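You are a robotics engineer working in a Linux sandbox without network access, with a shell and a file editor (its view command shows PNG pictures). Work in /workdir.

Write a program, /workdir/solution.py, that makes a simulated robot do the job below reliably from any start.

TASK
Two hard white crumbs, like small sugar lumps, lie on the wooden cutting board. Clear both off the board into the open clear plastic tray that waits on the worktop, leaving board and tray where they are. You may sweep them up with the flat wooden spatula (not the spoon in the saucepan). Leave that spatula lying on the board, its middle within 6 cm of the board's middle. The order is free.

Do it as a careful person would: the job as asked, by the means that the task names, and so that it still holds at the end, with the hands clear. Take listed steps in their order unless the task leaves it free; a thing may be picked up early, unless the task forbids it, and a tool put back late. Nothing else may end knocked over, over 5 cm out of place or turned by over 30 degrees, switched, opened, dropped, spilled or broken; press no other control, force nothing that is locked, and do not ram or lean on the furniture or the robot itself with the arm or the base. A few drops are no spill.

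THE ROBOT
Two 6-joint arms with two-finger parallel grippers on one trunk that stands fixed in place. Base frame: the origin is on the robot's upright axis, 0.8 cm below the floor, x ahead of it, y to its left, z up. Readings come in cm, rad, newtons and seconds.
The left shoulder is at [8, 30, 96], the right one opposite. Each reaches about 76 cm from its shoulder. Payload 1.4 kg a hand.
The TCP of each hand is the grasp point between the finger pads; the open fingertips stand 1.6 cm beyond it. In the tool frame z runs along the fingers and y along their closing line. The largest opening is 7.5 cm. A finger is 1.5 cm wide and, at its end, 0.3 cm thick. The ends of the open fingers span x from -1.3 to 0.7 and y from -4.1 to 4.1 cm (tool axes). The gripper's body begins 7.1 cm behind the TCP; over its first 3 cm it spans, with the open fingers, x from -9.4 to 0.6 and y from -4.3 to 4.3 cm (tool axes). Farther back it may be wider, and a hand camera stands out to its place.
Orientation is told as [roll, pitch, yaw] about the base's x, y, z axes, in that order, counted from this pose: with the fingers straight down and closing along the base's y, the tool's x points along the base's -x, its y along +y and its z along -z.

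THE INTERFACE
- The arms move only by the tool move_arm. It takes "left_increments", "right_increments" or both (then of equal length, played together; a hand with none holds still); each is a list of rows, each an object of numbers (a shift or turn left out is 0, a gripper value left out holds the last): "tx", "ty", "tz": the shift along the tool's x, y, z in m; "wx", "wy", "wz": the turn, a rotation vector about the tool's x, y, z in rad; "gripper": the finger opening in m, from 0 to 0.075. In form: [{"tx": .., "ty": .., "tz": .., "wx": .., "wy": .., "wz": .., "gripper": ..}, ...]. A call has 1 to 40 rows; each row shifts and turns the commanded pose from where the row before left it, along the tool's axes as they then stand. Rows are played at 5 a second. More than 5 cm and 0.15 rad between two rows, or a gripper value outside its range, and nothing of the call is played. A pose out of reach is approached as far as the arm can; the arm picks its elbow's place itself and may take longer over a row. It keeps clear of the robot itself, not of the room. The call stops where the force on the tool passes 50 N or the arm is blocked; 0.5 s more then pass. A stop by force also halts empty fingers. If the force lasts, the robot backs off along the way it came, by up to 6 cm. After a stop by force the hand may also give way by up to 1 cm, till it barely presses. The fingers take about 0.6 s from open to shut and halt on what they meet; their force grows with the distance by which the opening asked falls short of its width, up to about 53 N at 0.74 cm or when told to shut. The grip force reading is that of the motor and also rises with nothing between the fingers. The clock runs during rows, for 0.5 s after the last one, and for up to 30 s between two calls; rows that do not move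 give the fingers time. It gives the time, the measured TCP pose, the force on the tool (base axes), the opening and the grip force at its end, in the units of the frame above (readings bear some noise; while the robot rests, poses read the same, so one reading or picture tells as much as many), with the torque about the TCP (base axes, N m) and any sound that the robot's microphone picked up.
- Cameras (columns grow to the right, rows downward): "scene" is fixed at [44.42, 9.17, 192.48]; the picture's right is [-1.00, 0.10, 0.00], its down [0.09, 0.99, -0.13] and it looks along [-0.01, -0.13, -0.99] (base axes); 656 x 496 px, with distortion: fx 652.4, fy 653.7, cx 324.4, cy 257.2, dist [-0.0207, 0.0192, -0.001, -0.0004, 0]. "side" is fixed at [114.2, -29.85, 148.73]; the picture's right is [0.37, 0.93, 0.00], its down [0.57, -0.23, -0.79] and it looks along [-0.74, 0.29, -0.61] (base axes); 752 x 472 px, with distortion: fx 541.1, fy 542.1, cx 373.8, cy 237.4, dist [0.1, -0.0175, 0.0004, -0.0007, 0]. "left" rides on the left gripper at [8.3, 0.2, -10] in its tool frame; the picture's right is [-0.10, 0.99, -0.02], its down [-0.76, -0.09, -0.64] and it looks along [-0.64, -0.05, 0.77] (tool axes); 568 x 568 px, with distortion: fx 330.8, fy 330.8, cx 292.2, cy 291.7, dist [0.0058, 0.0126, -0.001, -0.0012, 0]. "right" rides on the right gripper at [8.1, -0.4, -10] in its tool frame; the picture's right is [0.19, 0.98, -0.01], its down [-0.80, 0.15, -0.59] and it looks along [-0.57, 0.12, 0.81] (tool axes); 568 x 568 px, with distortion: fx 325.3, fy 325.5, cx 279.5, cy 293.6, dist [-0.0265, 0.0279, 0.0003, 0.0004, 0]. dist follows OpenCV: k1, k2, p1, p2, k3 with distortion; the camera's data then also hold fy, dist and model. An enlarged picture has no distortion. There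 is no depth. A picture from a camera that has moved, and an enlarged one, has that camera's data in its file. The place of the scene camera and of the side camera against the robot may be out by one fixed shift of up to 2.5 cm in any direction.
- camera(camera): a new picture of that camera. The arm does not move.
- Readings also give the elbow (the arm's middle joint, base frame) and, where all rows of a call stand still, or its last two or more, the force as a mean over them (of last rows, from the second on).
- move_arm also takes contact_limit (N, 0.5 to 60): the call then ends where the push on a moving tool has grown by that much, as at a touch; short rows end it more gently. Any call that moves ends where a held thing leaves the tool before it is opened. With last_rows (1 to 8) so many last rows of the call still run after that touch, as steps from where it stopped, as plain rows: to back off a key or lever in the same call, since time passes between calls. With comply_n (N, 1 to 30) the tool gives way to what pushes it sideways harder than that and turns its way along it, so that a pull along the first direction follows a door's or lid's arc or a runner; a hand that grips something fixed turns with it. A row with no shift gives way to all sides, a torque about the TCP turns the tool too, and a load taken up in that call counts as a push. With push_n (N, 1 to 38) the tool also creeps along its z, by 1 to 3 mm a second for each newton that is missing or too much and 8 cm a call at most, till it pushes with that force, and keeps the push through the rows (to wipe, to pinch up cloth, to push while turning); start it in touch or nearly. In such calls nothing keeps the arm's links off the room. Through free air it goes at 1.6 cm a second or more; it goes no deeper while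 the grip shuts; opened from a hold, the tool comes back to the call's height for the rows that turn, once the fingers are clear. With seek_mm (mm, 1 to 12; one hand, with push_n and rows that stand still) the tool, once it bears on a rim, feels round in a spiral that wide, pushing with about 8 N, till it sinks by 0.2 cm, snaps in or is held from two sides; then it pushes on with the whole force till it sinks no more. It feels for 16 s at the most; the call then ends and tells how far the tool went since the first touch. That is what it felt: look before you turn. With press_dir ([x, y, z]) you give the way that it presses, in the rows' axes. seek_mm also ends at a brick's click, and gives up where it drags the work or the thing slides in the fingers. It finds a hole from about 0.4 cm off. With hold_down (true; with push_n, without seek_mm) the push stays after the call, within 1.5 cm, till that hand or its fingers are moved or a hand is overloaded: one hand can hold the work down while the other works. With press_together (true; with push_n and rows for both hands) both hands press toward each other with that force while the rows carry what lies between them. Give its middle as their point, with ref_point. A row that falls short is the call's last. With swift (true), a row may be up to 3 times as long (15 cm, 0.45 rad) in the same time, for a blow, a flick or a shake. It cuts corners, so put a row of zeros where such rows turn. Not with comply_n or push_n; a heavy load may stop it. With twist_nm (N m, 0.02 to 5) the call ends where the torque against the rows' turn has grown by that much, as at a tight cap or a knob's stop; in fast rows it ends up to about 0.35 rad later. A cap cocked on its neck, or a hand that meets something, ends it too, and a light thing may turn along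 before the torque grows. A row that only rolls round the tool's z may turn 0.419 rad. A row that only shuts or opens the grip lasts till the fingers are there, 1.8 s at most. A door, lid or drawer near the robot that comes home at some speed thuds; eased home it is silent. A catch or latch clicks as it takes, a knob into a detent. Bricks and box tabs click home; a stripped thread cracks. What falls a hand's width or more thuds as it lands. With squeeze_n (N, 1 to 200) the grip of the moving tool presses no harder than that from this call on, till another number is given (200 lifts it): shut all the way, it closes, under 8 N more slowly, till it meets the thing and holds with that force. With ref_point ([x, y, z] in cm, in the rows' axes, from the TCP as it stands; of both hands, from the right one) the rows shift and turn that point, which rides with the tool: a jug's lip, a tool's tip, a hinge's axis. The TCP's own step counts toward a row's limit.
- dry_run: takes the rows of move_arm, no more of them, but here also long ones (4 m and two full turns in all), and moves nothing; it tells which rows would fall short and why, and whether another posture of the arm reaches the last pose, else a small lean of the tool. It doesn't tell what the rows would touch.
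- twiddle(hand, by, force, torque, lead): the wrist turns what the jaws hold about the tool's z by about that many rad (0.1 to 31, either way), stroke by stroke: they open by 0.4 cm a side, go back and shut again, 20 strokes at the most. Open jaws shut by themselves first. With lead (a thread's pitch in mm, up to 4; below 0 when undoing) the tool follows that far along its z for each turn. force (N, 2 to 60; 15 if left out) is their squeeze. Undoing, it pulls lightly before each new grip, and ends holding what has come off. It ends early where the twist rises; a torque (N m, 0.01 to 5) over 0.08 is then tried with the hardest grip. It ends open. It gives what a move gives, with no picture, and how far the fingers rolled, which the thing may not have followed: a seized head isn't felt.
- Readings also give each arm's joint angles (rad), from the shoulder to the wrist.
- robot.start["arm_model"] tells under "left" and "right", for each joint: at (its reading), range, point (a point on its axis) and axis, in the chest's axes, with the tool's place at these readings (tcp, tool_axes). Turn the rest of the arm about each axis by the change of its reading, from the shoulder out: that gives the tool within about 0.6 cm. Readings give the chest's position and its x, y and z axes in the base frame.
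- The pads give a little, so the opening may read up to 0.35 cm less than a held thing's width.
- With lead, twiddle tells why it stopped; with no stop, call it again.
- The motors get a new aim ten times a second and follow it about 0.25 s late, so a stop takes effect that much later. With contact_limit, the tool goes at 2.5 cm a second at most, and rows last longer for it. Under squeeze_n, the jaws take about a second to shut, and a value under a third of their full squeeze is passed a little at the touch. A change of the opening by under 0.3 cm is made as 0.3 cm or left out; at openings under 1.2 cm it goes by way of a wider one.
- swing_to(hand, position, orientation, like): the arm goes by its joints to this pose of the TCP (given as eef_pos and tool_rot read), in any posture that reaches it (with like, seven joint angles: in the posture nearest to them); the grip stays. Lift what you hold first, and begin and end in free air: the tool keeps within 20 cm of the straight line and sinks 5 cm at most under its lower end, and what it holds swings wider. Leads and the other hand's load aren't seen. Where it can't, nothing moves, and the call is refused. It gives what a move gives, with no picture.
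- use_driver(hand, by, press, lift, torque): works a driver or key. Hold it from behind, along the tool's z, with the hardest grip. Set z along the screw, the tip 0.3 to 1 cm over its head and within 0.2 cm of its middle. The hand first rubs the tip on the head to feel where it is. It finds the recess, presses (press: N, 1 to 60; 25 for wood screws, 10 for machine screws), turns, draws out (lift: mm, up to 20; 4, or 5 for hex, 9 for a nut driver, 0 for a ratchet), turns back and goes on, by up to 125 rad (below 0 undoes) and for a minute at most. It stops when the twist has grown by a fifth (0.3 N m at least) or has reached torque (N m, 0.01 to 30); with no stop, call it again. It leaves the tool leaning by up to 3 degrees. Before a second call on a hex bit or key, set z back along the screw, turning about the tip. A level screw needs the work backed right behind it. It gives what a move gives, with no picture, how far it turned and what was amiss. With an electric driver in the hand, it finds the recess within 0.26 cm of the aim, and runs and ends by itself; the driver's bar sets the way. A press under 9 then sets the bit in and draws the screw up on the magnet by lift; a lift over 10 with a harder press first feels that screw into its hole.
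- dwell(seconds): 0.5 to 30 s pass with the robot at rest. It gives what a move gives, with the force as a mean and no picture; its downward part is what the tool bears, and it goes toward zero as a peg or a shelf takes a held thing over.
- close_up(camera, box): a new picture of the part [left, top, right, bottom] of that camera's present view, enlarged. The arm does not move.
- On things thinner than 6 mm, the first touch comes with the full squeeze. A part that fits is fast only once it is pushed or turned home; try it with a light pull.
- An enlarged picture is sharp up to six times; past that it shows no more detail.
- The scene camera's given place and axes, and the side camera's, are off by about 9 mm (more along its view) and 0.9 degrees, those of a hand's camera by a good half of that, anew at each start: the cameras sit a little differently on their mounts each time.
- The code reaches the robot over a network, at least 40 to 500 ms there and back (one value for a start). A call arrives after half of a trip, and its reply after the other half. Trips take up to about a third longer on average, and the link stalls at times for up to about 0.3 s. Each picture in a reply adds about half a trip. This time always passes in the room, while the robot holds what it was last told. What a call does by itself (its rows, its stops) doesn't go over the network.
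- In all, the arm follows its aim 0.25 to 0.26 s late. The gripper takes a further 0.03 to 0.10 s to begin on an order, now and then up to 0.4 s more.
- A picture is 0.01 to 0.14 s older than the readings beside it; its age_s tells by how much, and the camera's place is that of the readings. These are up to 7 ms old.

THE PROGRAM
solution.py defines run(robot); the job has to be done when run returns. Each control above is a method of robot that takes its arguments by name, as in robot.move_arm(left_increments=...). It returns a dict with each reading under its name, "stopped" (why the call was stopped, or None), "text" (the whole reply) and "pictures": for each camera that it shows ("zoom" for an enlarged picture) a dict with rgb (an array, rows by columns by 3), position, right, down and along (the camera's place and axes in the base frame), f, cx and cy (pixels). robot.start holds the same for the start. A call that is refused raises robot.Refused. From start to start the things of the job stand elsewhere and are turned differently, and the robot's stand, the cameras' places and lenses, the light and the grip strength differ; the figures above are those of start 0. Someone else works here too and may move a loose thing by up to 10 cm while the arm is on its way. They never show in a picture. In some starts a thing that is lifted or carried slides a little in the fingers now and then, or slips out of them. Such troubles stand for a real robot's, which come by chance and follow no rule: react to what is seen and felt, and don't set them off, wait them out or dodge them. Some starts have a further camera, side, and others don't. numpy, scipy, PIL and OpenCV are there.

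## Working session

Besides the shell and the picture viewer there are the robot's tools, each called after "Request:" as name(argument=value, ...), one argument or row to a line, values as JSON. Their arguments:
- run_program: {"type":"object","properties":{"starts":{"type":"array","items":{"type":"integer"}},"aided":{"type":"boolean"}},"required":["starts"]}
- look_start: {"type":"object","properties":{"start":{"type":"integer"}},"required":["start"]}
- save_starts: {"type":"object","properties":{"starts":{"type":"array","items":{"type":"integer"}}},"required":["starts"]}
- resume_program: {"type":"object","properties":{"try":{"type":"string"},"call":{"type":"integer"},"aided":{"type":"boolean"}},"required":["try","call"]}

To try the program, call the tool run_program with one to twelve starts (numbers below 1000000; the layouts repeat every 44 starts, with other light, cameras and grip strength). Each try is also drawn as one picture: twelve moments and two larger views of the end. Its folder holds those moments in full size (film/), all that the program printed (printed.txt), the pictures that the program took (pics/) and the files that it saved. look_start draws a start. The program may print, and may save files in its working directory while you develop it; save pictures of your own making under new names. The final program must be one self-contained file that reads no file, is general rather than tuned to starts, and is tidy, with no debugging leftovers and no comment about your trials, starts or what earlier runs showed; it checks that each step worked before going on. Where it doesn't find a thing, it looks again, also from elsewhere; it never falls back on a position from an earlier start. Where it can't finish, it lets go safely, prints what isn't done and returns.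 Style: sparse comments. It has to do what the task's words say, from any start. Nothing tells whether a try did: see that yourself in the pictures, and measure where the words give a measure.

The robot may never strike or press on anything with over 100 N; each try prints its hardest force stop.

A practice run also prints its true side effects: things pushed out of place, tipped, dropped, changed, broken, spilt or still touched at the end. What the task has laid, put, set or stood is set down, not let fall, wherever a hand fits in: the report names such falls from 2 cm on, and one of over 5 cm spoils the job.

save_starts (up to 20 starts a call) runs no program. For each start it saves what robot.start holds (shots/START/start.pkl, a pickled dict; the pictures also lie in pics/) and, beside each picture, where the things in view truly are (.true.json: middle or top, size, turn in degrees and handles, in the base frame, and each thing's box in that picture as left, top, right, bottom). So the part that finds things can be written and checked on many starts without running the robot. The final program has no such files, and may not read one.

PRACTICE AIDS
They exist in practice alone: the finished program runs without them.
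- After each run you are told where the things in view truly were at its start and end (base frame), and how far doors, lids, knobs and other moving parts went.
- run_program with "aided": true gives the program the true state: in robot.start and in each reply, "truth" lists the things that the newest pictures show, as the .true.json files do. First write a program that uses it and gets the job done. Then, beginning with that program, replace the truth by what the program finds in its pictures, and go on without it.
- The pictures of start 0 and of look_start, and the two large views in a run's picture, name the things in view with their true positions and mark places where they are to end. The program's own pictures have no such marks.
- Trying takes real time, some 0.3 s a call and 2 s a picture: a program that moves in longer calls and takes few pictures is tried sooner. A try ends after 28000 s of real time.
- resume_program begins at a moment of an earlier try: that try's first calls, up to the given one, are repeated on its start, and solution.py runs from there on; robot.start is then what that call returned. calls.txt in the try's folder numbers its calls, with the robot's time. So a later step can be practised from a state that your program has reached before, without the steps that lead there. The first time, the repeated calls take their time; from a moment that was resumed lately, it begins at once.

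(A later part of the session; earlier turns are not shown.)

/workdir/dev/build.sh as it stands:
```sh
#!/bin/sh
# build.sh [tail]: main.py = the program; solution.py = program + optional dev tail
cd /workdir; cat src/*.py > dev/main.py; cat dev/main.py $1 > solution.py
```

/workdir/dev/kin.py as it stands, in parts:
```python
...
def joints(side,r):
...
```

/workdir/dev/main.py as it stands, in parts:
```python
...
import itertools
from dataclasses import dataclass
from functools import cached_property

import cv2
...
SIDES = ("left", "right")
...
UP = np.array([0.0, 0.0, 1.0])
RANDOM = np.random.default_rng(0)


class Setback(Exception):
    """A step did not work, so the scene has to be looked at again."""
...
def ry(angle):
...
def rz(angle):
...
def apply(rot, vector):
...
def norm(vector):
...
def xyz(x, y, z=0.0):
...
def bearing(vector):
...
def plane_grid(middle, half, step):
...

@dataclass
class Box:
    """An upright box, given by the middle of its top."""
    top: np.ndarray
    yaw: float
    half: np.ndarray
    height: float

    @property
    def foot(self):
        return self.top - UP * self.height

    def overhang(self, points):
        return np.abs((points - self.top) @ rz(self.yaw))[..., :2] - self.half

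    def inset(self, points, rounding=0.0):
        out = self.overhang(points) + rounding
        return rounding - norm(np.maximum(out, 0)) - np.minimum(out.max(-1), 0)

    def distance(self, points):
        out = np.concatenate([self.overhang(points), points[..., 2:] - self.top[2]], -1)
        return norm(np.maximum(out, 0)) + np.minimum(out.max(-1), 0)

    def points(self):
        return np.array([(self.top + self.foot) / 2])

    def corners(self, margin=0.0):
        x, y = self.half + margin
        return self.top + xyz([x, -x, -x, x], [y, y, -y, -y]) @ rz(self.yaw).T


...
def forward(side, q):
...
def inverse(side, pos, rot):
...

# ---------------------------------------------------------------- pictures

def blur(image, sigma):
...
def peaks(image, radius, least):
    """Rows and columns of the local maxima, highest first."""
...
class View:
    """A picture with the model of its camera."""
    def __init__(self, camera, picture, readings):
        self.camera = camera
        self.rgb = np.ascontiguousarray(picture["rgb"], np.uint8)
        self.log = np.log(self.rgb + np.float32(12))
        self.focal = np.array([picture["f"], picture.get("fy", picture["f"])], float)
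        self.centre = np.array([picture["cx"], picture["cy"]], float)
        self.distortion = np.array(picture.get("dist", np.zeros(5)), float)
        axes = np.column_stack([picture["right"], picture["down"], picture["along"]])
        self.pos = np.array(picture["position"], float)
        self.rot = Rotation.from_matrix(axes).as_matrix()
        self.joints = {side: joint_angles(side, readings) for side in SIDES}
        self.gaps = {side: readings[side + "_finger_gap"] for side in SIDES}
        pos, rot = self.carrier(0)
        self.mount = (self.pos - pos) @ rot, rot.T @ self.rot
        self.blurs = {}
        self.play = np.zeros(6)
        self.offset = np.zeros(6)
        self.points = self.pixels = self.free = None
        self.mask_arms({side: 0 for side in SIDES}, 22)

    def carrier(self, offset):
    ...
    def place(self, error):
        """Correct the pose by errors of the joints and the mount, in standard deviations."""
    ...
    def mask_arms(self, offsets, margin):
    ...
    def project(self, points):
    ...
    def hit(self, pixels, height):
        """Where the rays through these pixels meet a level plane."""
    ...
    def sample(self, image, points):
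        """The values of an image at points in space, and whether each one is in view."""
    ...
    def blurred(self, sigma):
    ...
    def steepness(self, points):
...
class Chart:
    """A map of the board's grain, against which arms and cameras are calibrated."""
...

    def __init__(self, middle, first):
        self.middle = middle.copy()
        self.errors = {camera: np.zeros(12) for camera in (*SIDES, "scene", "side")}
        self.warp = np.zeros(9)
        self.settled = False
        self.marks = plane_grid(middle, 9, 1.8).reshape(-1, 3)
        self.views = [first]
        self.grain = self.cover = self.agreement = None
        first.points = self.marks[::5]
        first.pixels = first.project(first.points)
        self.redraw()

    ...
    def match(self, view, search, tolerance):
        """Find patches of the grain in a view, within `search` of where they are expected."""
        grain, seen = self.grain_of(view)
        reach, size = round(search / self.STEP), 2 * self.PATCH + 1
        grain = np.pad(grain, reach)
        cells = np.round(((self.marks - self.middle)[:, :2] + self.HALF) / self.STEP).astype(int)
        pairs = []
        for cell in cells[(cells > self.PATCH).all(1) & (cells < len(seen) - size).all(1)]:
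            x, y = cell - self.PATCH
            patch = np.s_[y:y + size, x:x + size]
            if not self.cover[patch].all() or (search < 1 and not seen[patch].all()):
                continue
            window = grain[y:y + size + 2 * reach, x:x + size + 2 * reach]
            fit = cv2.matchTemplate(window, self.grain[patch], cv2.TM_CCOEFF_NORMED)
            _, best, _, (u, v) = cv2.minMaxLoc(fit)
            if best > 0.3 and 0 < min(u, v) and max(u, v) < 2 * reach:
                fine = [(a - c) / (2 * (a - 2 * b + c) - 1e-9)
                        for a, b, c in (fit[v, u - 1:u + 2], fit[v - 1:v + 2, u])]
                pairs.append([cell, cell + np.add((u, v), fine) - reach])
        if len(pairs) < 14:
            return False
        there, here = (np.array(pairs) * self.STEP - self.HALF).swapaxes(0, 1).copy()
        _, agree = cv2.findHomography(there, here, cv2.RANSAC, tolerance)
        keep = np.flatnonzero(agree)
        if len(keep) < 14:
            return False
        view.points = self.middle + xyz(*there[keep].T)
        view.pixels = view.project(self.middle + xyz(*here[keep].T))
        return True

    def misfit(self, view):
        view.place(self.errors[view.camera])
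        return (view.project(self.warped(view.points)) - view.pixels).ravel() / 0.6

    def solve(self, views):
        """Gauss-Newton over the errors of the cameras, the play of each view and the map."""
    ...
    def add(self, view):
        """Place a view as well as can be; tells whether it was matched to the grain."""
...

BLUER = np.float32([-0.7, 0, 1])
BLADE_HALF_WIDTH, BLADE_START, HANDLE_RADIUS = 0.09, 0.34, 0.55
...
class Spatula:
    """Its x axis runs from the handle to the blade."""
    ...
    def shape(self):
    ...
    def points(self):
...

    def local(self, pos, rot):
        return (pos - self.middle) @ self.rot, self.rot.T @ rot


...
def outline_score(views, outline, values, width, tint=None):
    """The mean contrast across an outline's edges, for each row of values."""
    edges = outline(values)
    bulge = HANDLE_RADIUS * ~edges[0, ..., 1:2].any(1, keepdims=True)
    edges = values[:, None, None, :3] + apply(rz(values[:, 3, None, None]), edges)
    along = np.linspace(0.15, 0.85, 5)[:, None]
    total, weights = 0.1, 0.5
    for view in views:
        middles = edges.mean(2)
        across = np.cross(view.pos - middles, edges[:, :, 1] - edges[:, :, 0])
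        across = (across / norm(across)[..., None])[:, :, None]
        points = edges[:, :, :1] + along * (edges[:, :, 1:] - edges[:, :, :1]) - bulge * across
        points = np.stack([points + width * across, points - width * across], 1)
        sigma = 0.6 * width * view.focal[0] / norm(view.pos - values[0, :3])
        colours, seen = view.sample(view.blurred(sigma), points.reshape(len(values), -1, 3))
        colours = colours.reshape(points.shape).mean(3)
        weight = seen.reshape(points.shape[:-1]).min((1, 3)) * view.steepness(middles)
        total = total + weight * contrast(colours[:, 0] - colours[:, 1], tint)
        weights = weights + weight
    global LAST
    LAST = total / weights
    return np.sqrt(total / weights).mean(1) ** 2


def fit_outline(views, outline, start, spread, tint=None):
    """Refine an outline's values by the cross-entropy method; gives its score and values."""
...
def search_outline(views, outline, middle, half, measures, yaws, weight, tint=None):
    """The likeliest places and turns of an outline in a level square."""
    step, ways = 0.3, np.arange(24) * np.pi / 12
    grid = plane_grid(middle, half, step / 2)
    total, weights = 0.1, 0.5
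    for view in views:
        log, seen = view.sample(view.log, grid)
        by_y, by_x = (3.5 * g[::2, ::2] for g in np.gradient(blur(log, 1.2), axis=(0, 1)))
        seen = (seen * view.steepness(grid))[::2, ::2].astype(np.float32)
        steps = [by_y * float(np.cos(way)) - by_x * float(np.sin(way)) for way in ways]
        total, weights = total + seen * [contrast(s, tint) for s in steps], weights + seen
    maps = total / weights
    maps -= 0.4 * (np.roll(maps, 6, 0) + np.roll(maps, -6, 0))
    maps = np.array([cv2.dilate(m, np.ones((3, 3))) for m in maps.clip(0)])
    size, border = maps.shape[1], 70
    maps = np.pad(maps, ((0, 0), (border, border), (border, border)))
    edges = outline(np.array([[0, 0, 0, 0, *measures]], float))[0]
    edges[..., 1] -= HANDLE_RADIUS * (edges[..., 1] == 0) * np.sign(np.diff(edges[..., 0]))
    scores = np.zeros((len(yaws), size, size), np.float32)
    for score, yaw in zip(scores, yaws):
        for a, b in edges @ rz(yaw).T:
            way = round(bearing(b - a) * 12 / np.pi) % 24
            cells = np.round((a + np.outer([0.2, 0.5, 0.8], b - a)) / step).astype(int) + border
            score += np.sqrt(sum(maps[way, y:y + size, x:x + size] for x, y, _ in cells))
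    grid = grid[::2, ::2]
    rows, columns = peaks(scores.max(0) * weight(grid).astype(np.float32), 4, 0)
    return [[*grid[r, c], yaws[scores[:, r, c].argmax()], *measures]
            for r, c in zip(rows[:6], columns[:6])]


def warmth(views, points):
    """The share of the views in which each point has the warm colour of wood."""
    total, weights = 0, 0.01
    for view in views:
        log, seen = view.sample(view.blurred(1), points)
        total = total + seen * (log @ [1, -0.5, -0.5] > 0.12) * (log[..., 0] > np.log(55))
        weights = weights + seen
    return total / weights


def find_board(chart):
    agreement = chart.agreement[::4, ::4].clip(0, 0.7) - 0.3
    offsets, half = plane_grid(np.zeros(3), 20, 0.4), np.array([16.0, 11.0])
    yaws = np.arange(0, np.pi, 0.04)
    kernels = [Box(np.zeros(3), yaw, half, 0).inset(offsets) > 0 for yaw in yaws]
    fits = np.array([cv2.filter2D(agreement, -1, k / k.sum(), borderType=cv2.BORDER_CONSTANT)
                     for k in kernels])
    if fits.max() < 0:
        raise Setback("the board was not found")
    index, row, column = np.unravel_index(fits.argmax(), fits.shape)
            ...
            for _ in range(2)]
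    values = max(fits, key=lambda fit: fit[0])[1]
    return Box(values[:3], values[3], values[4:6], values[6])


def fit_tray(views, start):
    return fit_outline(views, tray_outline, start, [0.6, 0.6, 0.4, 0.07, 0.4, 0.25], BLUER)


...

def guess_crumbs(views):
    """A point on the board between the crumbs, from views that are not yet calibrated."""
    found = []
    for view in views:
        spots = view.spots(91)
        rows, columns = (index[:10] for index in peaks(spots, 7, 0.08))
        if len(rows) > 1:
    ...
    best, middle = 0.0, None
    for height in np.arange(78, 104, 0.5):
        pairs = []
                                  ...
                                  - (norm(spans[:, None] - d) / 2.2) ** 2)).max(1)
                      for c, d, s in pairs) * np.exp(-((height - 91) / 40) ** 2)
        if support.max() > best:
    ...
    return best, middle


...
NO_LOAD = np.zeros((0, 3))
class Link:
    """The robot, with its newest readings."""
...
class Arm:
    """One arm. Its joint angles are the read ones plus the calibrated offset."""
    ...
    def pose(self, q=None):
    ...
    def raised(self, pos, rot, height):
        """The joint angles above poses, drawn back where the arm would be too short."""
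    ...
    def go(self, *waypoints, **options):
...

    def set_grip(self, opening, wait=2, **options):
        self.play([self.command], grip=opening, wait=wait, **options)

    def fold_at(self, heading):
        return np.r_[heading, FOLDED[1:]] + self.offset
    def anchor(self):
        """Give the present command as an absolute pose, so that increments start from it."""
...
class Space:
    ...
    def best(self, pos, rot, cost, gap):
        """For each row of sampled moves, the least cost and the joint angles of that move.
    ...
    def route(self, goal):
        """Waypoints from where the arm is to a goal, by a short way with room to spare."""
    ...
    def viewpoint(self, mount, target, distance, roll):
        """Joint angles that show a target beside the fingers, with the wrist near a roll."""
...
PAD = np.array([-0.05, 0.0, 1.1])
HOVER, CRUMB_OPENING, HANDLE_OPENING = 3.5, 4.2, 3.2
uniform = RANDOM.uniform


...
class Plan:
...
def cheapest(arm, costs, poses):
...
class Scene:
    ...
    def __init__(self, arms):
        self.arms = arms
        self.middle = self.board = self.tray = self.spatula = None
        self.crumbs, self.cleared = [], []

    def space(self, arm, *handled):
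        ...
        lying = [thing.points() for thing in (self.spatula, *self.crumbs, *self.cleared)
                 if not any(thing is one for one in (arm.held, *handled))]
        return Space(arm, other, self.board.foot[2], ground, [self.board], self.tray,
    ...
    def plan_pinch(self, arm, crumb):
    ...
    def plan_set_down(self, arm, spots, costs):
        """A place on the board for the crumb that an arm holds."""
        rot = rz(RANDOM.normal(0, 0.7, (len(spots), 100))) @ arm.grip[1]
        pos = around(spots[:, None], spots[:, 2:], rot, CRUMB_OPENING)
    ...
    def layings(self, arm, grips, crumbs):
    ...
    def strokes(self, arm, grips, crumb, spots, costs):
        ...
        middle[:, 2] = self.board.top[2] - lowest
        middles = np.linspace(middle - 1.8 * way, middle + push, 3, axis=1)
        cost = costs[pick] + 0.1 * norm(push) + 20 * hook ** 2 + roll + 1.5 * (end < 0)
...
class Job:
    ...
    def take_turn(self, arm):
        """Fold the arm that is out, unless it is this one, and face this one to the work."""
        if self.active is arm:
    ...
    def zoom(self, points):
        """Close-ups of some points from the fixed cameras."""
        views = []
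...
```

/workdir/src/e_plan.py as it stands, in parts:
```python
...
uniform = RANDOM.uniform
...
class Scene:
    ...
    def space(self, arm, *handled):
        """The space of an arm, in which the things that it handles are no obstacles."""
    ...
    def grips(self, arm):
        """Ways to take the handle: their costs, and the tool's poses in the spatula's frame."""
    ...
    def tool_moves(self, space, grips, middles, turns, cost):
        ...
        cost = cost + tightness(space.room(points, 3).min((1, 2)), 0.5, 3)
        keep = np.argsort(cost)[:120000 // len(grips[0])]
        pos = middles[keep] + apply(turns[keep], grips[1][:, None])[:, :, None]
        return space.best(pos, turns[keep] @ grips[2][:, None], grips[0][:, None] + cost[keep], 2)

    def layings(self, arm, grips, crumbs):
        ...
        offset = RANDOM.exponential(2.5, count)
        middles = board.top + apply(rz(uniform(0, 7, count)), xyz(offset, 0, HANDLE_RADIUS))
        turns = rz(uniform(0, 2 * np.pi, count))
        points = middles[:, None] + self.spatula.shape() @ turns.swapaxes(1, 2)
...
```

```bash
cd /workdir && python - <<'EOF'
s=open('src/e_plan.py').read()
s=s.replace('''        keep = np.argsort(cost)[:120000 // len(grips[0])]
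        pos = middles[keep] + apply(turns[keep], grips[1][:, None])[:, :, None]
        return space.best(pos, turns[keep] @ grips[2][:, None], grips[0][:, None] + cost[keep], 2)
''','''        keep = np.argsort(cost)[None, :2500]
        found = [space.best(middles[keep] + (turns[keep] @ pos)[:, :, None], turns[keep] @ rot,
                            cost[keep] + own, 2) for own, pos, rot in zip(*grips)]
        return [np.concatenate(column) for column in zip(*found)]
''')
s=s.replace('''        middles = board.top + apply(rz(uniform(0, 7, count)), xyz(offset, 0, HANDLE_RADIUS))
''','''        toward = rz(RANDOM.normal(bearing(arm.shoulder - board.top), 1.1, count))
        middles = board.top + apply(toward, xyz(offset, 0, HANDLE_RADIUS))
''')
open('src/e_plan.py','w').write(s)
EOF
cd dev; sh build.sh dev/tail.py; python t20.py 2 9 39 &  python t24.py 2 39 > /tmp/b.txt; wait; cat /tmp/b.txt
```

```text
2 l6(f5.9) lay l10 rinf |  land1 l18(s-12 gr-0.00 len14 B r-0.8) rinf | l3.9 3s
9 l7(f7.0) lay linf r8 |  land4 linf r15(s-10 gr-0.22 len17 B r-0.7) |  land4 linf r13(s-12 gr-0.22 len7 B r-0.6) 4s
39 l6(f6.0) lay l12 rinf |  land1 l26(s-11 gr0.07 len28 B r0.2) rinf | l2.9 4s
2 left lay 7 [-0.37  0.    0.75] stroke 8 n46 [-0.25  3.14 -0.15] 
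2 right lay 30 [-0.37  0.    0.75] stroke inf n0 [-0.37  0.   -0.3 ] 
39 left lay 7 [-0.37  0.    0.75] stroke 15 n23 [-0.25  0.    0.6 ] 
39 right lay 7 [-0.37  0.    0.75] stroke 7 n17 [-0.37  3.14 -0.3 ] 
```

```bash
cd /workdir && ls runs/010_start176 && python - <<'EOF'
s=open('src/c_find.py').read()
s=s.replace("    global LAST\n    LAST = total / weights\n","")
a=s.index('def warmth(views, points):'); b=s.index('def find_board(chart):')
s=s[:a]+'''def woodiness(views, board, points):
    """From 0 to 1, how near the colour at some points comes to the redness of the board."""
    def redness(where):
        total, weights = 0, 1e-6
        for view in views:
            log, seen = view.sample(view.blurred(1), where)
            weight = seen * view.steepness(where)
            total, weights = total + weight * (log[..., 0] - log[..., 1]), weights + weight
        return total / weights

    wood = max(np.median(redness(plane_grid(board.top, 7, 1))), 0.1)
    return (redness(points) / (0.6 * wood)).clip(0, 1)


'''+s[b:]
a=s.index('def fit_tray(views, start):'); b=s.index('def guess_crumbs(views):')
s=s[:a]+'''def fit_tray(views, tray, freedom=1.0):
    spread = freedom * np.array([0.6, 0.6, 0.4, 0.07, 0.4, 0.25])
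    start = [*(tray.top - RIM * UP), tray.yaw, *tray.half]
    score, values = fit_outline(views, tray_outline, start, spread, BLUER)
    top = values[:3] + RIM * UP
    return score, Box(top, values[3], values[4:], top[2] - tray.foot[2])


def find_tray(views, board, known):
    def beside_board(grid):
        wood = blur(woodiness(views, board, grid - 6 * UP), 20)
        return (board.inset(grid) < -2.5) * wood.clip(0, 0.5)

    half = np.array([8, 4.45])
    starts = search_outline(views, tray_outline, board.foot + 5.8 * UP, 45, half,
                            np.arange(0, np.pi, 0.08), beside_board, BLUER)
    trays = [Box(rim + RIM * UP, yaw, half, 5.8 + RIM) for rim, yaw in starts[:3]]
    return [fit_tray(views, tray) for tray in trays + known]


def fit_spatula(views, spatula, spread):
    axis = spatula.rot[:, 0]
    start = [*spatula.middle, bearing(axis), spatula.length, -np.arcsin(axis[2])]
    score, values = fit_outline(views, spatula_outline, start, spread)
    return score, Spatula(values[:3], rz(values[3]) @ ry(values[5]), values[4])


def find_spatula(views, board, known):
    def on_wood(grid):
        return blur(woodiness(views, board, grid), 12).clip(0, 0.7)

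    length = known[0].length if known else 1.86 * board.half[0]
    spatulas, fits = list(known), []
    for surface, half, count in ((board.foot, 45, 4), (board.top, 21, 2)):
        starts = search_outline(views, spatula_outline, surface + HANDLE_RADIUS * UP, half,
                                [length, 0], np.arange(0, 2 * np.pi, 0.04), on_wood)
        spatulas += [Spatula(middle, rz(yaw), length) for middle, yaw in starts[:count]]
    for spatula in spatulas:
        leaning = board.inset(spatula.points()).max() > 1 and board.inset(spatula.middle) < 4
        rise, pitch = (0.7, 0.08) if leaning else (0.15, 0)
        score, spatula = fit_spatula(views, spatula, [0.6, 0.6, rise, 0.03, 0.8, pitch])
        wood = woodiness(views, board, spatula.points()).mean()
        fits.append((score * min(wood / 0.88, 1) ** 2, spatula))
    return fits


def fit_crumb(views, crumb, spread):
    start = [*crumb.top, crumb.yaw, crumb.half[0]]
    score, values = fit_outline(views, crumb_outline, start, spread, PALER)
    return score, Box(values[:3], values[3], values[[4, 4]], values[2] - crumb.foot[2])


def find_crumbs(views, board, tray):
    """The two likeliest crumbs on the board, on the worktop or in the tray."""
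    feet = plane_grid(board.foot, 42, 0.2)
    feet[..., 2] += board.height * (board.inset(feet) > 0) + 0.4 * (tray.inset(feet) > 1)
    total, weights = 0, 0.2
    for view in views:
        spots, seen = view.sample(view.spots(board.top[2]), feet + 0.7 * UP)
        weight = seen * view.steepness(feet)
        total, weights = total + weight * np.sqrt(spots), weights + weight
    support, fits = (total / weights).astype(np.float32), []
    for cell in list(zip(*peaks(support, 7, 0.2)))[:6]:
        score, crumb = max((fit_crumb(views, Box(feet[cell] + 1.2 * UP, yaw, np.full(2, 0.8), 1.2),
                                      [0.25, 0.25, 0.15, 0.25, 0.06]) for yaw in (0, np.pi / 4)),
                           key=first)
        fits.append((score * support[cell], crumb))
    return [crumb for score, crumb in sorted(fits, key=first)[-2:] if score > 0.15]


'''+s[b:]
s=s.replace('''    return [[*grid[r, c], yaws[scores[:, r, c].argmax()], *measures]
            for r, c in zip(rows[:6], columns[:6])]
''','''    return [(grid[r, c], yaws[scores[:, r, c].argmax()]) for r, c in zip(rows, columns)]
''')
s=s.replace("BLUER = np.float32([-0.7, 0, 1])","BLUER, PALER = np.float32([[-0.7, 0, 1], [0, 0.5, 0.5]])\nRIM = 0.3")
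s=s.replace("key=lambda fit: fit[0]","key=first")
open('src/c_find.py','w').write(s)

s=open('src/a_geom.py').read()
s=s.replace("from functools import cached_property\n","from operator import attrgetter, itemgetter\n").replace("from dataclasses import dataclass","from dataclasses import dataclass, replace")
s=s.replace("RANDOM = np.random.default_rng(0)\n","RANDOM = np.random.default_rng(0)\nuniform, first, by_cost = RANDOM.uniform, itemgetter(0), attrgetter(\"cost\")\n")
s=s.replace('''    def points(self):
        return np.array([(self.top + self.foot) / 2])
''','''    def points(self):
        return self.middle[None]
''').replace('''    def overhang(self, points):''','''    @property
    def middle(self):
        return self.top - UP * self.height / 2

    def overhang(self, points):''').replace("@dataclass\nclass Box","@dataclass(eq=False)\nclass Box")
open('src/a_geom.py','w').write(s)

s=open('src/c_find.py').read()
s=s.replace("@dataclass\nclass Spatula","@dataclass(eq=False)\nclass Spatula")
open('src/c_find.py','w').write(s)

s=open('src/b_view.py').read()
s=s.replace("def __init__(self, middle, first):","def __init__(self, middle, view):").replace("self.views = [first]","self.views = [view]").replace('''        first.points = self.marks[::5]
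        first.pixels = first.project(first.points)''','''        view.points = self.marks[::5]
        view.pixels = view.project(view.points)''')
s=s.replace("_, agree = cv2.findHomography","mapping, agree = cv2.findHomography")
s=s.replace('''        view.pixels = view.project(self.middle + xyz(*here[keep].T))
''','''        view.pixels = view.project(self.middle + xyz(*here[keep].T))
        smooth = cv2.perspectiveTransform(there[None, keep], mapping)[0]
        view.noise = 0.2 + 1.5 * (view.project(self.middle + xyz(*smooth.T)) - view.pixels).std()
''')
s=s.replace(".ravel() / 0.6",".ravel() / view.noise").replace("        self.points = self.pixels = self.free = None\n","        self.points = self.pixels = self.free = None\n        self.noise = 0.5\n")
open('src/b_view.py','w').write(s)

s=open('src/e_plan.py').read()
s=s.replace("uniform = RANDOM.uniform\n","")
s=s.replace("if not any(thing is one for one in (arm.held, *handled))]","if thing not in (arm.held, *handled)]")
s=s.replace("self.middle = self.board = self.tray = self.spatula = None\n","self.middle = self.board = self.tray = self.spatula = None\n        self.ground = NO_LOAD\n")
s=s.rstrip('\n')+'''

    def plan_grip(self, arm, crumb=None, landings=None):
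        """A grip that serves to lay the spatula on the board, and first to sweep a crumb."""
        costs, *grips = self.grips(arm)
        if not len(costs):
            return Plan(arm, np.inf, NO_LOAD)
        laid = self.layings(arm, (costs, *grips), [])[0]
        if crumb:
            costs = np.minimum(laid, costs + 10 + 0.1 * laid)
            costs = self.strokes(arm, (costs, *grips), crumb, *landings)[0]
        else:
            costs = laid
        pos, rot = self.spatula.middle + grips[0] @ self.spatula.rot.T, self.spatula.rot @ grips[1]
        return cheapest(arm, costs, inverse(arm.side, pos, rot)[:, None])


'''
s=s.replace("@ arm.grip[1]","@ arm.grip[2]")
open('src/e_plan.py','w').write(s)

s=open('src/d_move.py').read()
s=s.replace('''    def set_grip(self, opening, wait=2, **options):''','''    def settle(self, q, rounds=3):
        """Go to joint angles, making up for the lag of the soft joints."""
        for _ in range(rounds):
            lag = (self.command + self.offset - self.q).clip(-0.05, 0.05)
            self.go(q + lag, pace=0.4)
            if norm(self.pose()[0] - self.pose(q)[0]) < 0.15:
                break

    def lower(self, pos, rot, depth):
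        """Come down on a surface, which may lie lower than expected by up to `depth`."""
        for height in (2.0, 0.7):
            self.settle(self.raised(pos, rot, height))
        lag = self.command + self.offset - self.q
        for height in np.arange(0.2, -depth - 0.1, -0.5):
            self.go(self.raised(pos, rot, height) + lag, pace=0.4)
            if self.pose()[0][2] > pos[2] + height + 0.45:
                break

    def lift(self, height):
        self.go(self.raised(*self.pose(), height), pace=0.4)

    def set_grip(self, opening, wait=3, **options):''')
open('src/d_move.py','w').write(s)
EOF
cat > src/f_job.py <<'EOF'
# ---------------------------------------------------------------- looking

class Watch(Scene):
    """Keeps the scene up to date from pictures."""

    def __init__(self, robot):
        self.link = Link(robot)
        super().__init__([Arm(self.link, side) for side in SIDES])
        self.cameras = {camera: View(camera, picture, robot.start)
                        for camera, picture in robot.start["pictures"].items()}
        self.fixed = [camera for camera in ("scene", "side") if camera in self.cameras]
        self.active = self.chart = None
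        self.views = []

    def take_turn(self, arm):
        """Fold the arm that is out, unless it is this one, and face this one to the work."""
        out = self.active
        if out is arm:
            return
        if out:
            heading = bearing(self.middle - out.shoulder)
            out.go(*self.space(out).route(out.fold_at(heading)), out.fold_at(out.home))
            out.anchor()
        self.active = arm
        if arm:
            arm.go(arm.fold_at(bearing(self.middle - arm.shoulder)))

    def picture(self, camera, box=None):
        view = self.link.picture(camera, box)
        if self.chart:
            self.chart.add(view)
            if camera in SIDES:
                self.arms[SIDES.index(camera)].offset = view.offset
            view.mask_arms({arm.side: arm.offset for arm in self.arms}, 8)
        self.views.append(view)
        return view

    def look(self, target, roll, distance=38, arm=None):
        arm = arm or min(self.arms, key=lambda arm: (
            not arm.held, norm(arm.shoulder - target) - 12 * (arm is self.active)))
        self.take_turn(arm)
        space = self.space(arm)
        goal = space.viewpoint(self.cameras[arm.side].mount, target, distance, roll)
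        arm.go(*space.route(goal), wait=2, grip=0)
        return self.picture(arm.side)

    def zoom(self, points):
        """Close-ups of some points from the fixed cameras."""
        views = []
        for camera in self.fixed:
            whole = self.cameras[camera]
            pixels, size = whole.project(points), np.array(whole.rgb.shape[1::-1])
            low, high = (pixels.min(0) - 25).clip(0, size), (pixels.max(0) + 25).clip(0, size)
            if (high - low).min() > 40:
                views.append(self.picture(camera, [int(v) for v in (*low, *high)]))
        return views

    def scan(self):
        """Find the crumbs roughly, from the fixed cameras and the folded hands."""
        self.chart = self.board = None
        self.views = []
        scene = [self.picture(camera) for camera in self.fixed][0]
        watched = scene.hit(scene.centre + scene.focal * [0, 0.15], WORK_HEIGHT)[0]
        for pan in (0, 0.6, -0.6):
            for arm in self.arms:
                arm.go(arm.fold_at(bearing(watched - arm.shoulder) + pan), wait=2)
                self.picture(arm.side)
                arm.go(arm.fold_at(arm.home))
            support, middle = guess_crumbs(self.views)
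            if support > 0.7:
                return middle
        raise Setback("the crumbs were not found")

    def survey(self):
        """Find the board, and calibrate arms and cameras on views of it from many sides."""
        self.take_turn(None)
        self.middle = self.scan()
        early = list(self.views)
        near, far = sorted(self.arms, key=lambda arm: norm(arm.shoulder - self.middle))
        view = self.look(self.middle, 1.9, arm=near)
        self.middle = guess_crumbs(self.views)[1]
        self.chart = chart = Chart(self.middle, view)
        for roll in (0, -1.9):
            self.look(chart.middle, roll, arm=near)
        self.board = board = find_board(chart)
        grid = plane_grid(board.top, 20, 2.2)
        chart.marks = grid[board.inset(grid) > 2.5]
        for roll, distance in ((-1.9, 48), (0.8, 24), (1.9, 48)):
            self.look(board.top, roll, distance, near)
        self.look(board.top * [0.8, 0.8, 1], 1.9, 44, near)
        self.take_turn(None)
        self.zoom(board.corners())
        if norm(far.shoulder - self.middle) < 90:
            for roll, distance in ((1.9, 44), (0.3, 44), (-0.5, 24), (-1.9, 44)):
                self.look(chart.middle, roll, distance, far)
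        for view in chart.views:
            chart.match(view, 0.6, 0.08)
        chart.solve(chart.views)
        self.board = find_board(chart)
        for view in early:
            view.place(chart.errors[view.camera])
        chart.settled = True

    def locate(self, name, find, known, least):
        """Find a thing. At a new place it counts only after a closer look."""
        for attempt in range(5):
            score, thing = max(find(self.views, self.board, [known] if known else []), key=first)
            if known and score > least and norm(thing.middle - known.middle) < 3:
                return thing
            known = thing
            for roll in (1.9, -1.9):
                self.look(thing.middle, roll, 36 + 4 * attempt)
            if attempt:
                self.look(self.board.top + rz(attempt * np.pi / 2) @ [-20, 0, 0], -1.9, 45)
        raise Setback(f"the {name} was not found")

    def sort_crumbs(self):
        crumbs = find_crumbs(self.views, self.board, self.tray)
        self.cleared = [crumb for crumb in crumbs if self.tray.inset(crumb.top) > 1]
        self.crumbs = [crumb for crumb in crumbs if crumb not in self.cleared]
        return len(crumbs)

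    def observe(self):
        if self.chart and self.chart.settled:
            self.views = []
            things = [thing for thing in (self.tray, self.spatula) if thing] or [self.board]
            for thing, roll in zip(things + things[::-1], (1.9, 1.9, -1.9, -1.9)):
                self.look(0.7 * thing.middle + 0.3 * self.board.top, roll)
            self.take_turn(None)
            self.zoom(np.vstack([self.board.corners(), *(thing.corners() for thing in things)]))
            if not any(view in self.chart.views for view in self.views):
                self.survey()
        else:
            self.survey()
        self.tray = self.locate("tray", find_tray, self.tray, 0.3)
        self.spatula = self.locate("spatula", find_spatula, self.spatula, 0.42)
        if not self.ground.size:
            self.ground = self.spatula.points()
        for thing, roll in itertools.product((self.tray, self.board), (0, 1.2)):
            if self.sort_crumbs() == 2:
                break
            self.look(thing.middle, roll, 30)


EOF
cat > src/g_run.py <<'EOF'
# ---------------------------------------------------------------- the job

class Job(Watch):
    def hover(self, arm, q, height=HOVER, opening=None):
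        self.take_turn(arm)
        if opening:
            arm.set_grip(opening)
        above = arm.raised(*arm.pose(q), height)
        arm.go(*self.space(arm).route(above), pace=0.6 if arm.held else 1)
        arm.settle(above, 1)

    def take(self, arm, thing, squeeze, widths):
        arm.set_grip(0, wait=6, squeeze_n=squeeze)
        if not widths[0] < arm.gap < widths[1]:
            arm.set_grip(CRUMB_OPENING)
            raise Setback("the fingers missed")
        arm.held = thing
        arm.grip = np.zeros(1), *(part[None] for part in arm.pose())

    def release(self, arm, opening):
        arm.check_hold()
        arm.set_grip(opening)
        arm.held, arm.load = None, NO_LOAD

    def pick_crumb(self, plan, crumb):
        arm = plan.arm
        self.hover(arm, plan.poses[-1], opening=CRUMB_OPENING)
        score, seen = fit_crumb([self.picture(arm.side)], crumb, [0.25, 0.25, 0, 0.05, 0])
        if score < 0.25:
            raise Setback("the crumb is no longer there")
        pos, rot = arm.pose(plan.poses[-1])
        arm.lower(pos + seen.top - crumb.top, rot, 0.3)
        self.take(arm, crumb, 20, (0.7, 2.8))
        self.crumbs.remove(crumb)
        arm.lift(HOVER)

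    def drop_crumb(self, plan):
        arm = plan.arm
        self.hover(arm, plan.poses[0], 0.5)
        views = [self.picture(arm.side), *self.zoom(self.tray.corners(3))]
        if fit_tray(views, self.tray, 0.3)[0] < 0.19:
            raise Setback("the tray is no longer there")
        for q in plan.poses:
            arm.settle(q, 2)
        self.release(arm, arm.gap + 1)
        for q in plan.poses[1::-1]:
            arm.settle(q, 1)

    def set_crumb_down(self, plan):
        arm = plan.arm
        self.hover(arm, plan.poses[-1])
        self.picture(arm.side)
        arm.lower(*arm.pose(plan.poses[-1]), 0.3)
        self.release(arm, 3)

    def pick_spatula(self, plan):
        arm, spatula = plan.arm, self.spatula
        pos, rot = spatula.local(*arm.pose(plan.poses[-1]))
        self.hover(arm, plan.poses[-1], opening=HANDLE_OPENING)
        score, seen = fit_spatula([self.picture(arm.side)], spatula, [0.35, 0.35, 0, 0.015, 0, 0])
        if score < 0.22:
            raise Setback("the spatula is no longer there")
        on_worktop = self.board.inset(spatula.points()).max() < 1
        arm.lower(seen.middle + seen.rot @ pos, seen.rot @ rot, 1.3 if on_worktop else 0.3)
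        self.take(arm, spatula, 45, (0.5, 1.8))
        arm.grip = np.zeros(1), pos[None], rot[None]
        arm.load = (spatula.shape() - HANDLE_RADIUS * UP - pos) @ rot
        arm.lift(HOVER + 1)

    def plan_laying(self, arm):
        plan = cheapest(arm, *self.layings(arm, arm.grip, self.crumbs))
        if not plan:
            raise Setback("there is no place for the spatula")
        return plan

    def sweep(self, plan, crumb):
        arm = plan.arm
        (start, _, end), (rot, _, _) = arm.pose(plan.poses)
        way = (end - start) / norm(end - start)
        self.hover(arm, plan.poses[0])
        self.picture(arm.side)
        arm.lower(start, rot, 0)
        for pos in np.linspace(start, end, 2 + int(norm(end - start) / 1.5)):
            arm.settle(inverse(arm.side, pos - 0.1 * UP, rot), 1)
        arm.settle(arm.raised(end - way, rot, 1.0), 1)
        arm.lift(HOVER)
        crumb.top = crumb.top + end - start - RUN_UP * way
        self.hover(arm, self.plan_laying(arm).poses[-1])
        expected, self.views = self.crumbs, []
        self.picture(arm.side)
        self.zoom(self.board.corners())
        self.sort_crumbs()
        if len(self.crumbs) != len(expected):
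            self.crumbs = expected

    def lay_spatula(self, plan):
        arm = plan.arm
        self.hover(arm, plan.poses[-1])
        self.picture(arm.side)
        pos, rot = arm.pose(plan.poses[-1])
        arm.lower(pos, rot, 0.3)
        self.release(arm, HANDLE_OPENING)
        rot = rot @ arm.grip[2][0].T
        self.spatula = Spatula(pos - rot @ arm.grip[1][0], rot, self.spatula.length)

    def spatula_is_placed(self):
        offset = self.spatula.middle - self.board.top
        return norm(offset[:2]) < 5.3 and offset[2] < 1.2

    def use_held(self, arm, takers):
        if arm.held is self.spatula:
            for crumb in self.crumbs:
                if self.board.inset(crumb.top) > 0 and not self.best_pinch(crumb, self.arms):
                    strokes = self.strokes(arm, arm.grip, crumb, *self.landings(crumb, takers))
                    if plan := cheapest(arm, *strokes):
                        return self.sweep(plan, crumb)
            return self.lay_spatula(self.plan_laying(arm))
        if arm in takers:
            return self.drop_crumb(takers[arm])
        if plan := self.plan_set_down(arm, *self.landings(arm.held, takers)):
            return self.set_crumb_down(plan)
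        raise Setback("there is no place for the crumb")

    def best_pinch(self, crumb, arms):
        return min((self.plan_pinch(arm, crumb) for arm in arms), key=by_cost, default=None)

    def pick_next(self, takers):
        """Pick up what is needed next; tells whether anything is left that can be done."""
        options = [(self.plan_pinch(arm, crumb), crumb) for crumb in self.crumbs for arm in takers]
        options = [(plan.cost + takers[plan.arm].cost, plan, crumb) for plan, crumb in options if plan]
        if options:
            self.pick_crumb(*min(options, key=first)[1:])
            return True
        for crumb in self.crumbs if takers else []:
            landings = self.landings(crumb, takers)
            if plan := self.best_pinch(crumb, self.arms):
                self.pick_crumb(plan, crumb)
                return True
            if plan := min((self.plan_grip(arm, crumb, landings) for arm in self.arms), key=by_cost):
                self.pick_spatula(plan)
                return True
        if not self.spatula_is_placed():
            if plan := min(map(self.plan_grip, self.arms), key=by_cost):
                self.pick_spatula(plan)
                return True
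        return False

    def takers(self):
        """The arms that reach the tray, each with its way into it."""
        return {plan.arm: plan for plan in map(self.plan_drop, self.arms) if plan}

    def cycle(self):
        arm = self.active
        if arm:
            arm.check_hold()
            if arm.pose()[0][2] < self.middle[2] + 8:
                arm.lift(HOVER)
        if not (arm and arm.held and arm.held is self.spatula):
            self.observe()
        if not any(arm.held for arm in self.arms) and not self.pick_next(self.takers()):
            return False
        for arm in self.arms:
            for _ in range(6):
                if arm.held:
                    arm.check_hold()
                    self.use_held(arm, self.takers())
        return True


def run(robot):
    job = Job(robot)
    for arm in job.arms:
        arm.rise()
    for _ in range(8):
        try:
            if not job.cycle():
                break
        except Setback as setback:
            print(f"Looking again: {setback}.")
    job.take_turn(None)
EOF
python - <<'EOF'
s=open('/workdir/src/d_move.py').read()
s=s.replace('''    def fold_at(self, heading):''','''    def check_hold(self):
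        if self.held and self.gap < 0.4:
            self.held, self.load = None, NO_LOAD
            raise Setback(f"the {self.side} hand has lost its hold")

    def fold_at(self, heading):''')
open('/workdir/src/d_move.py','w').write(s)
s=open('/workdir/src/e_plan.py').read()
s=s.replace("HOVER, CRUMB_OPENING, HANDLE_OPENING = 3.5, 4.2, 3.2","HOVER, RUN_UP, CRUMB_OPENING, HANDLE_OPENING = 3.5, 1.8, 4.2, 3.2").replace("middle - 1.8 * way","middle - RUN_UP * way")
open('/workdir/src/e_plan.py','w').write(s)
s=open('/workdir/src/c_find.py').read()
s=s.replace('''    def local(self, pos, rot):''','''    corners = points

    def local(self, pos, rot):''').replace("RIM = 0.3","RIM, WORK_HEIGHT = 0.3, 91.0").replace("view.spots(91)","view.spots(WORK_HEIGHT)").replace("np.arange(78, 104, 0.5)","WORK_HEIGHT + np.arange(-13, 13, 0.5)").replace("(height - 91)","(height - WORK_HEIGHT)")
open('/workdir/src/c_find.py','w').write(s)
EOF
cat > dev/tail.py <<'EOF'


# ---- development recorder
import pickle, time, traceback, builtins
np.set_printoptions(suppress=True, precision=2, linewidth=200)
def print(*a):
    with open('log.txt', 'a') as f: f.write(' '.join(map(str, a)) + '\n')
CALLS, VIEWS, EVENTS, JOB = [], [], [], []
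def _call(self, name, _f=Link.call, **a):
    r = _f(self, name, **a); CALLS.append((name, a, {k: v for k, v in r.items() if k != 'pictures'}))
    for l in r['text'].split('\n'):
        if 'sound' in l.lower() or 'heard' in l.lower(): print('SOUND', l[:150])
    return r
Link.call = _call
def _play(self, commands, _f=Arm.play, **k):
    try: _f(self, commands, **k)
    finally:
        r = self.link.readings; q = self.q - self.offset
        print('    #%d %.0fs' % (len(CALLS), r['time_s']), self.side[0], self.pose()[0], 'dp', forward(self.side, q)[0] - forward(self.side, self.command)[0], 'dq', np.degrees(q - self.command).round(1), 'F', r[self.side + '_force'], 'gap', self.gap, r['stopped'] or '')
Arm.play = _play
def _add(self, v, _f=Chart.add):
    ok = _f(self, v); print('  #%d view%d' % (len(CALLS), len(VIEWS)), v.camera, ok, 0 if v.points is None else len(v.points), 'play %.1f' % norm(v.play), 'noise %.2f' % v.noise, 'z %.2f' % self.middle[2]); return ok
Chart.add = _add
def _short(x):
    if isinstance(x, Box): return 'Box(%s %.0f %s h%.1f)' % (x.top, np.degrees(x.yaw), 2 * x.half, x.height)
    if isinstance(x, Spatula): return 'Spat(%s %.0f p%.2f L%.1f)' % (x.middle, np.degrees(bearing(x.rot[:, 0])), x.rot[2, 0], x.length)
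    if isinstance(x, Plan): return 'Plan(%s %.1f %s tilt %.2f)' % (x.arm.side, x.cost, x.arm.pose(x.poses[-1])[0], np.arccos(-x.arm.pose(x.poses[-1])[1][2, 2])) if x else 'NoPlan'
    if isinstance(x, (list, tuple)): return '[' + ', '.join(map(_short, x)) + ']'
    if isinstance(x, (float, np.floating)): return '%.2f' % x
    if isinstance(x, np.ndarray) and x.size < 7: return str(x)
    return type(x).__name__
DEPTH = [0]
def _finder(name, brief=None):
    f = globals()[name]
    def g(views, *a):
        DEPTH[0] += 1
        try: r = f(views, *a)
        finally: DEPTH[0] -= 1
        if not DEPTH[0]:
            print(' ', name, brief(r) if brief else _short(r))
            if isinstance(views, list): EVENTS.append((name, [VIEWS.index(v) for v in views], _plain(a), _plain(r), len(CALLS)))
        return r
    globals()[name] = g
def _plain(x):
    if isinstance(x, (Box, Spatula)): return dict(x.__dict__)
    return [_plain(y) for y in x] if isinstance(x, (list, tuple)) else x
for _n in ('guess_crumbs', 'find_board', 'find_crumbs', 'fit_crumb', 'fit_tray', 'fit_spatula'): _finder(_n)
for _n in ('find_tray', 'find_spatula'): _finder(_n, lambda r: _short([x[0] for x in r]) + _short(max(r, key=first)[1]))
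def _step(cls, name):
    f = getattr(cls, name)
    def g(self, *a):
        print(name.upper() if cls is not Arm else '   ' + name, '#%d' % len(CALLS), _short(a), 't%.0f' % (time.time() - T0)); return f(self, *a)
    setattr(cls, name, g)
for _n in ('observe', 'pick_crumb', 'drop_crumb', 'set_crumb_down', 'pick_spatula', 'sweep', 'lay_spatula'): _step(Job, _n)
_step(Arm, 'lower')
def _picture(self, *a, _f=Watch.picture):
    v = _f(self, *a); v.call = len(CALLS); VIEWS.append(v); JOB[:] = [self]; return v
Watch.picture = _picture
T0 = time.time()
def run(robot, _f=run):
    try: _f(robot)
    except Exception: print(traceback.format_exc()); builtins.print('CRASH')
    print('END real time %.0f cpu %.0f' % (time.time() - T0, time.process_time()))
    strip = lambda v: {k: (x.astype(np.uint8) if k == 'free' else x) for k, x in v.__dict__.items() if k not in ('log', 'blurs')}
    pickle.dump(dict(views=[strip(v) for v in VIEWS], events=EVENTS), open('views.pkl', 'wb'))
    pickle.dump(({k: v for k, v in robot.start.items() if k != 'pictures'}, CALLS), open('calls.pkl', 'wb'))
EOF
sh dev/build.sh dev/tail.py; python -c "import solution"; python -m pyflakes dev/main.py 2>&1 | head; df -h /workdir | tail -1
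```

```text
calls.pkl
calls.txt
film
film.png
log.txt
pics
printed.txt
solution.py
views.pkl
python3.13: No module named pyflakes
/dev/vda        252G  3.2G   78G   4% /
```

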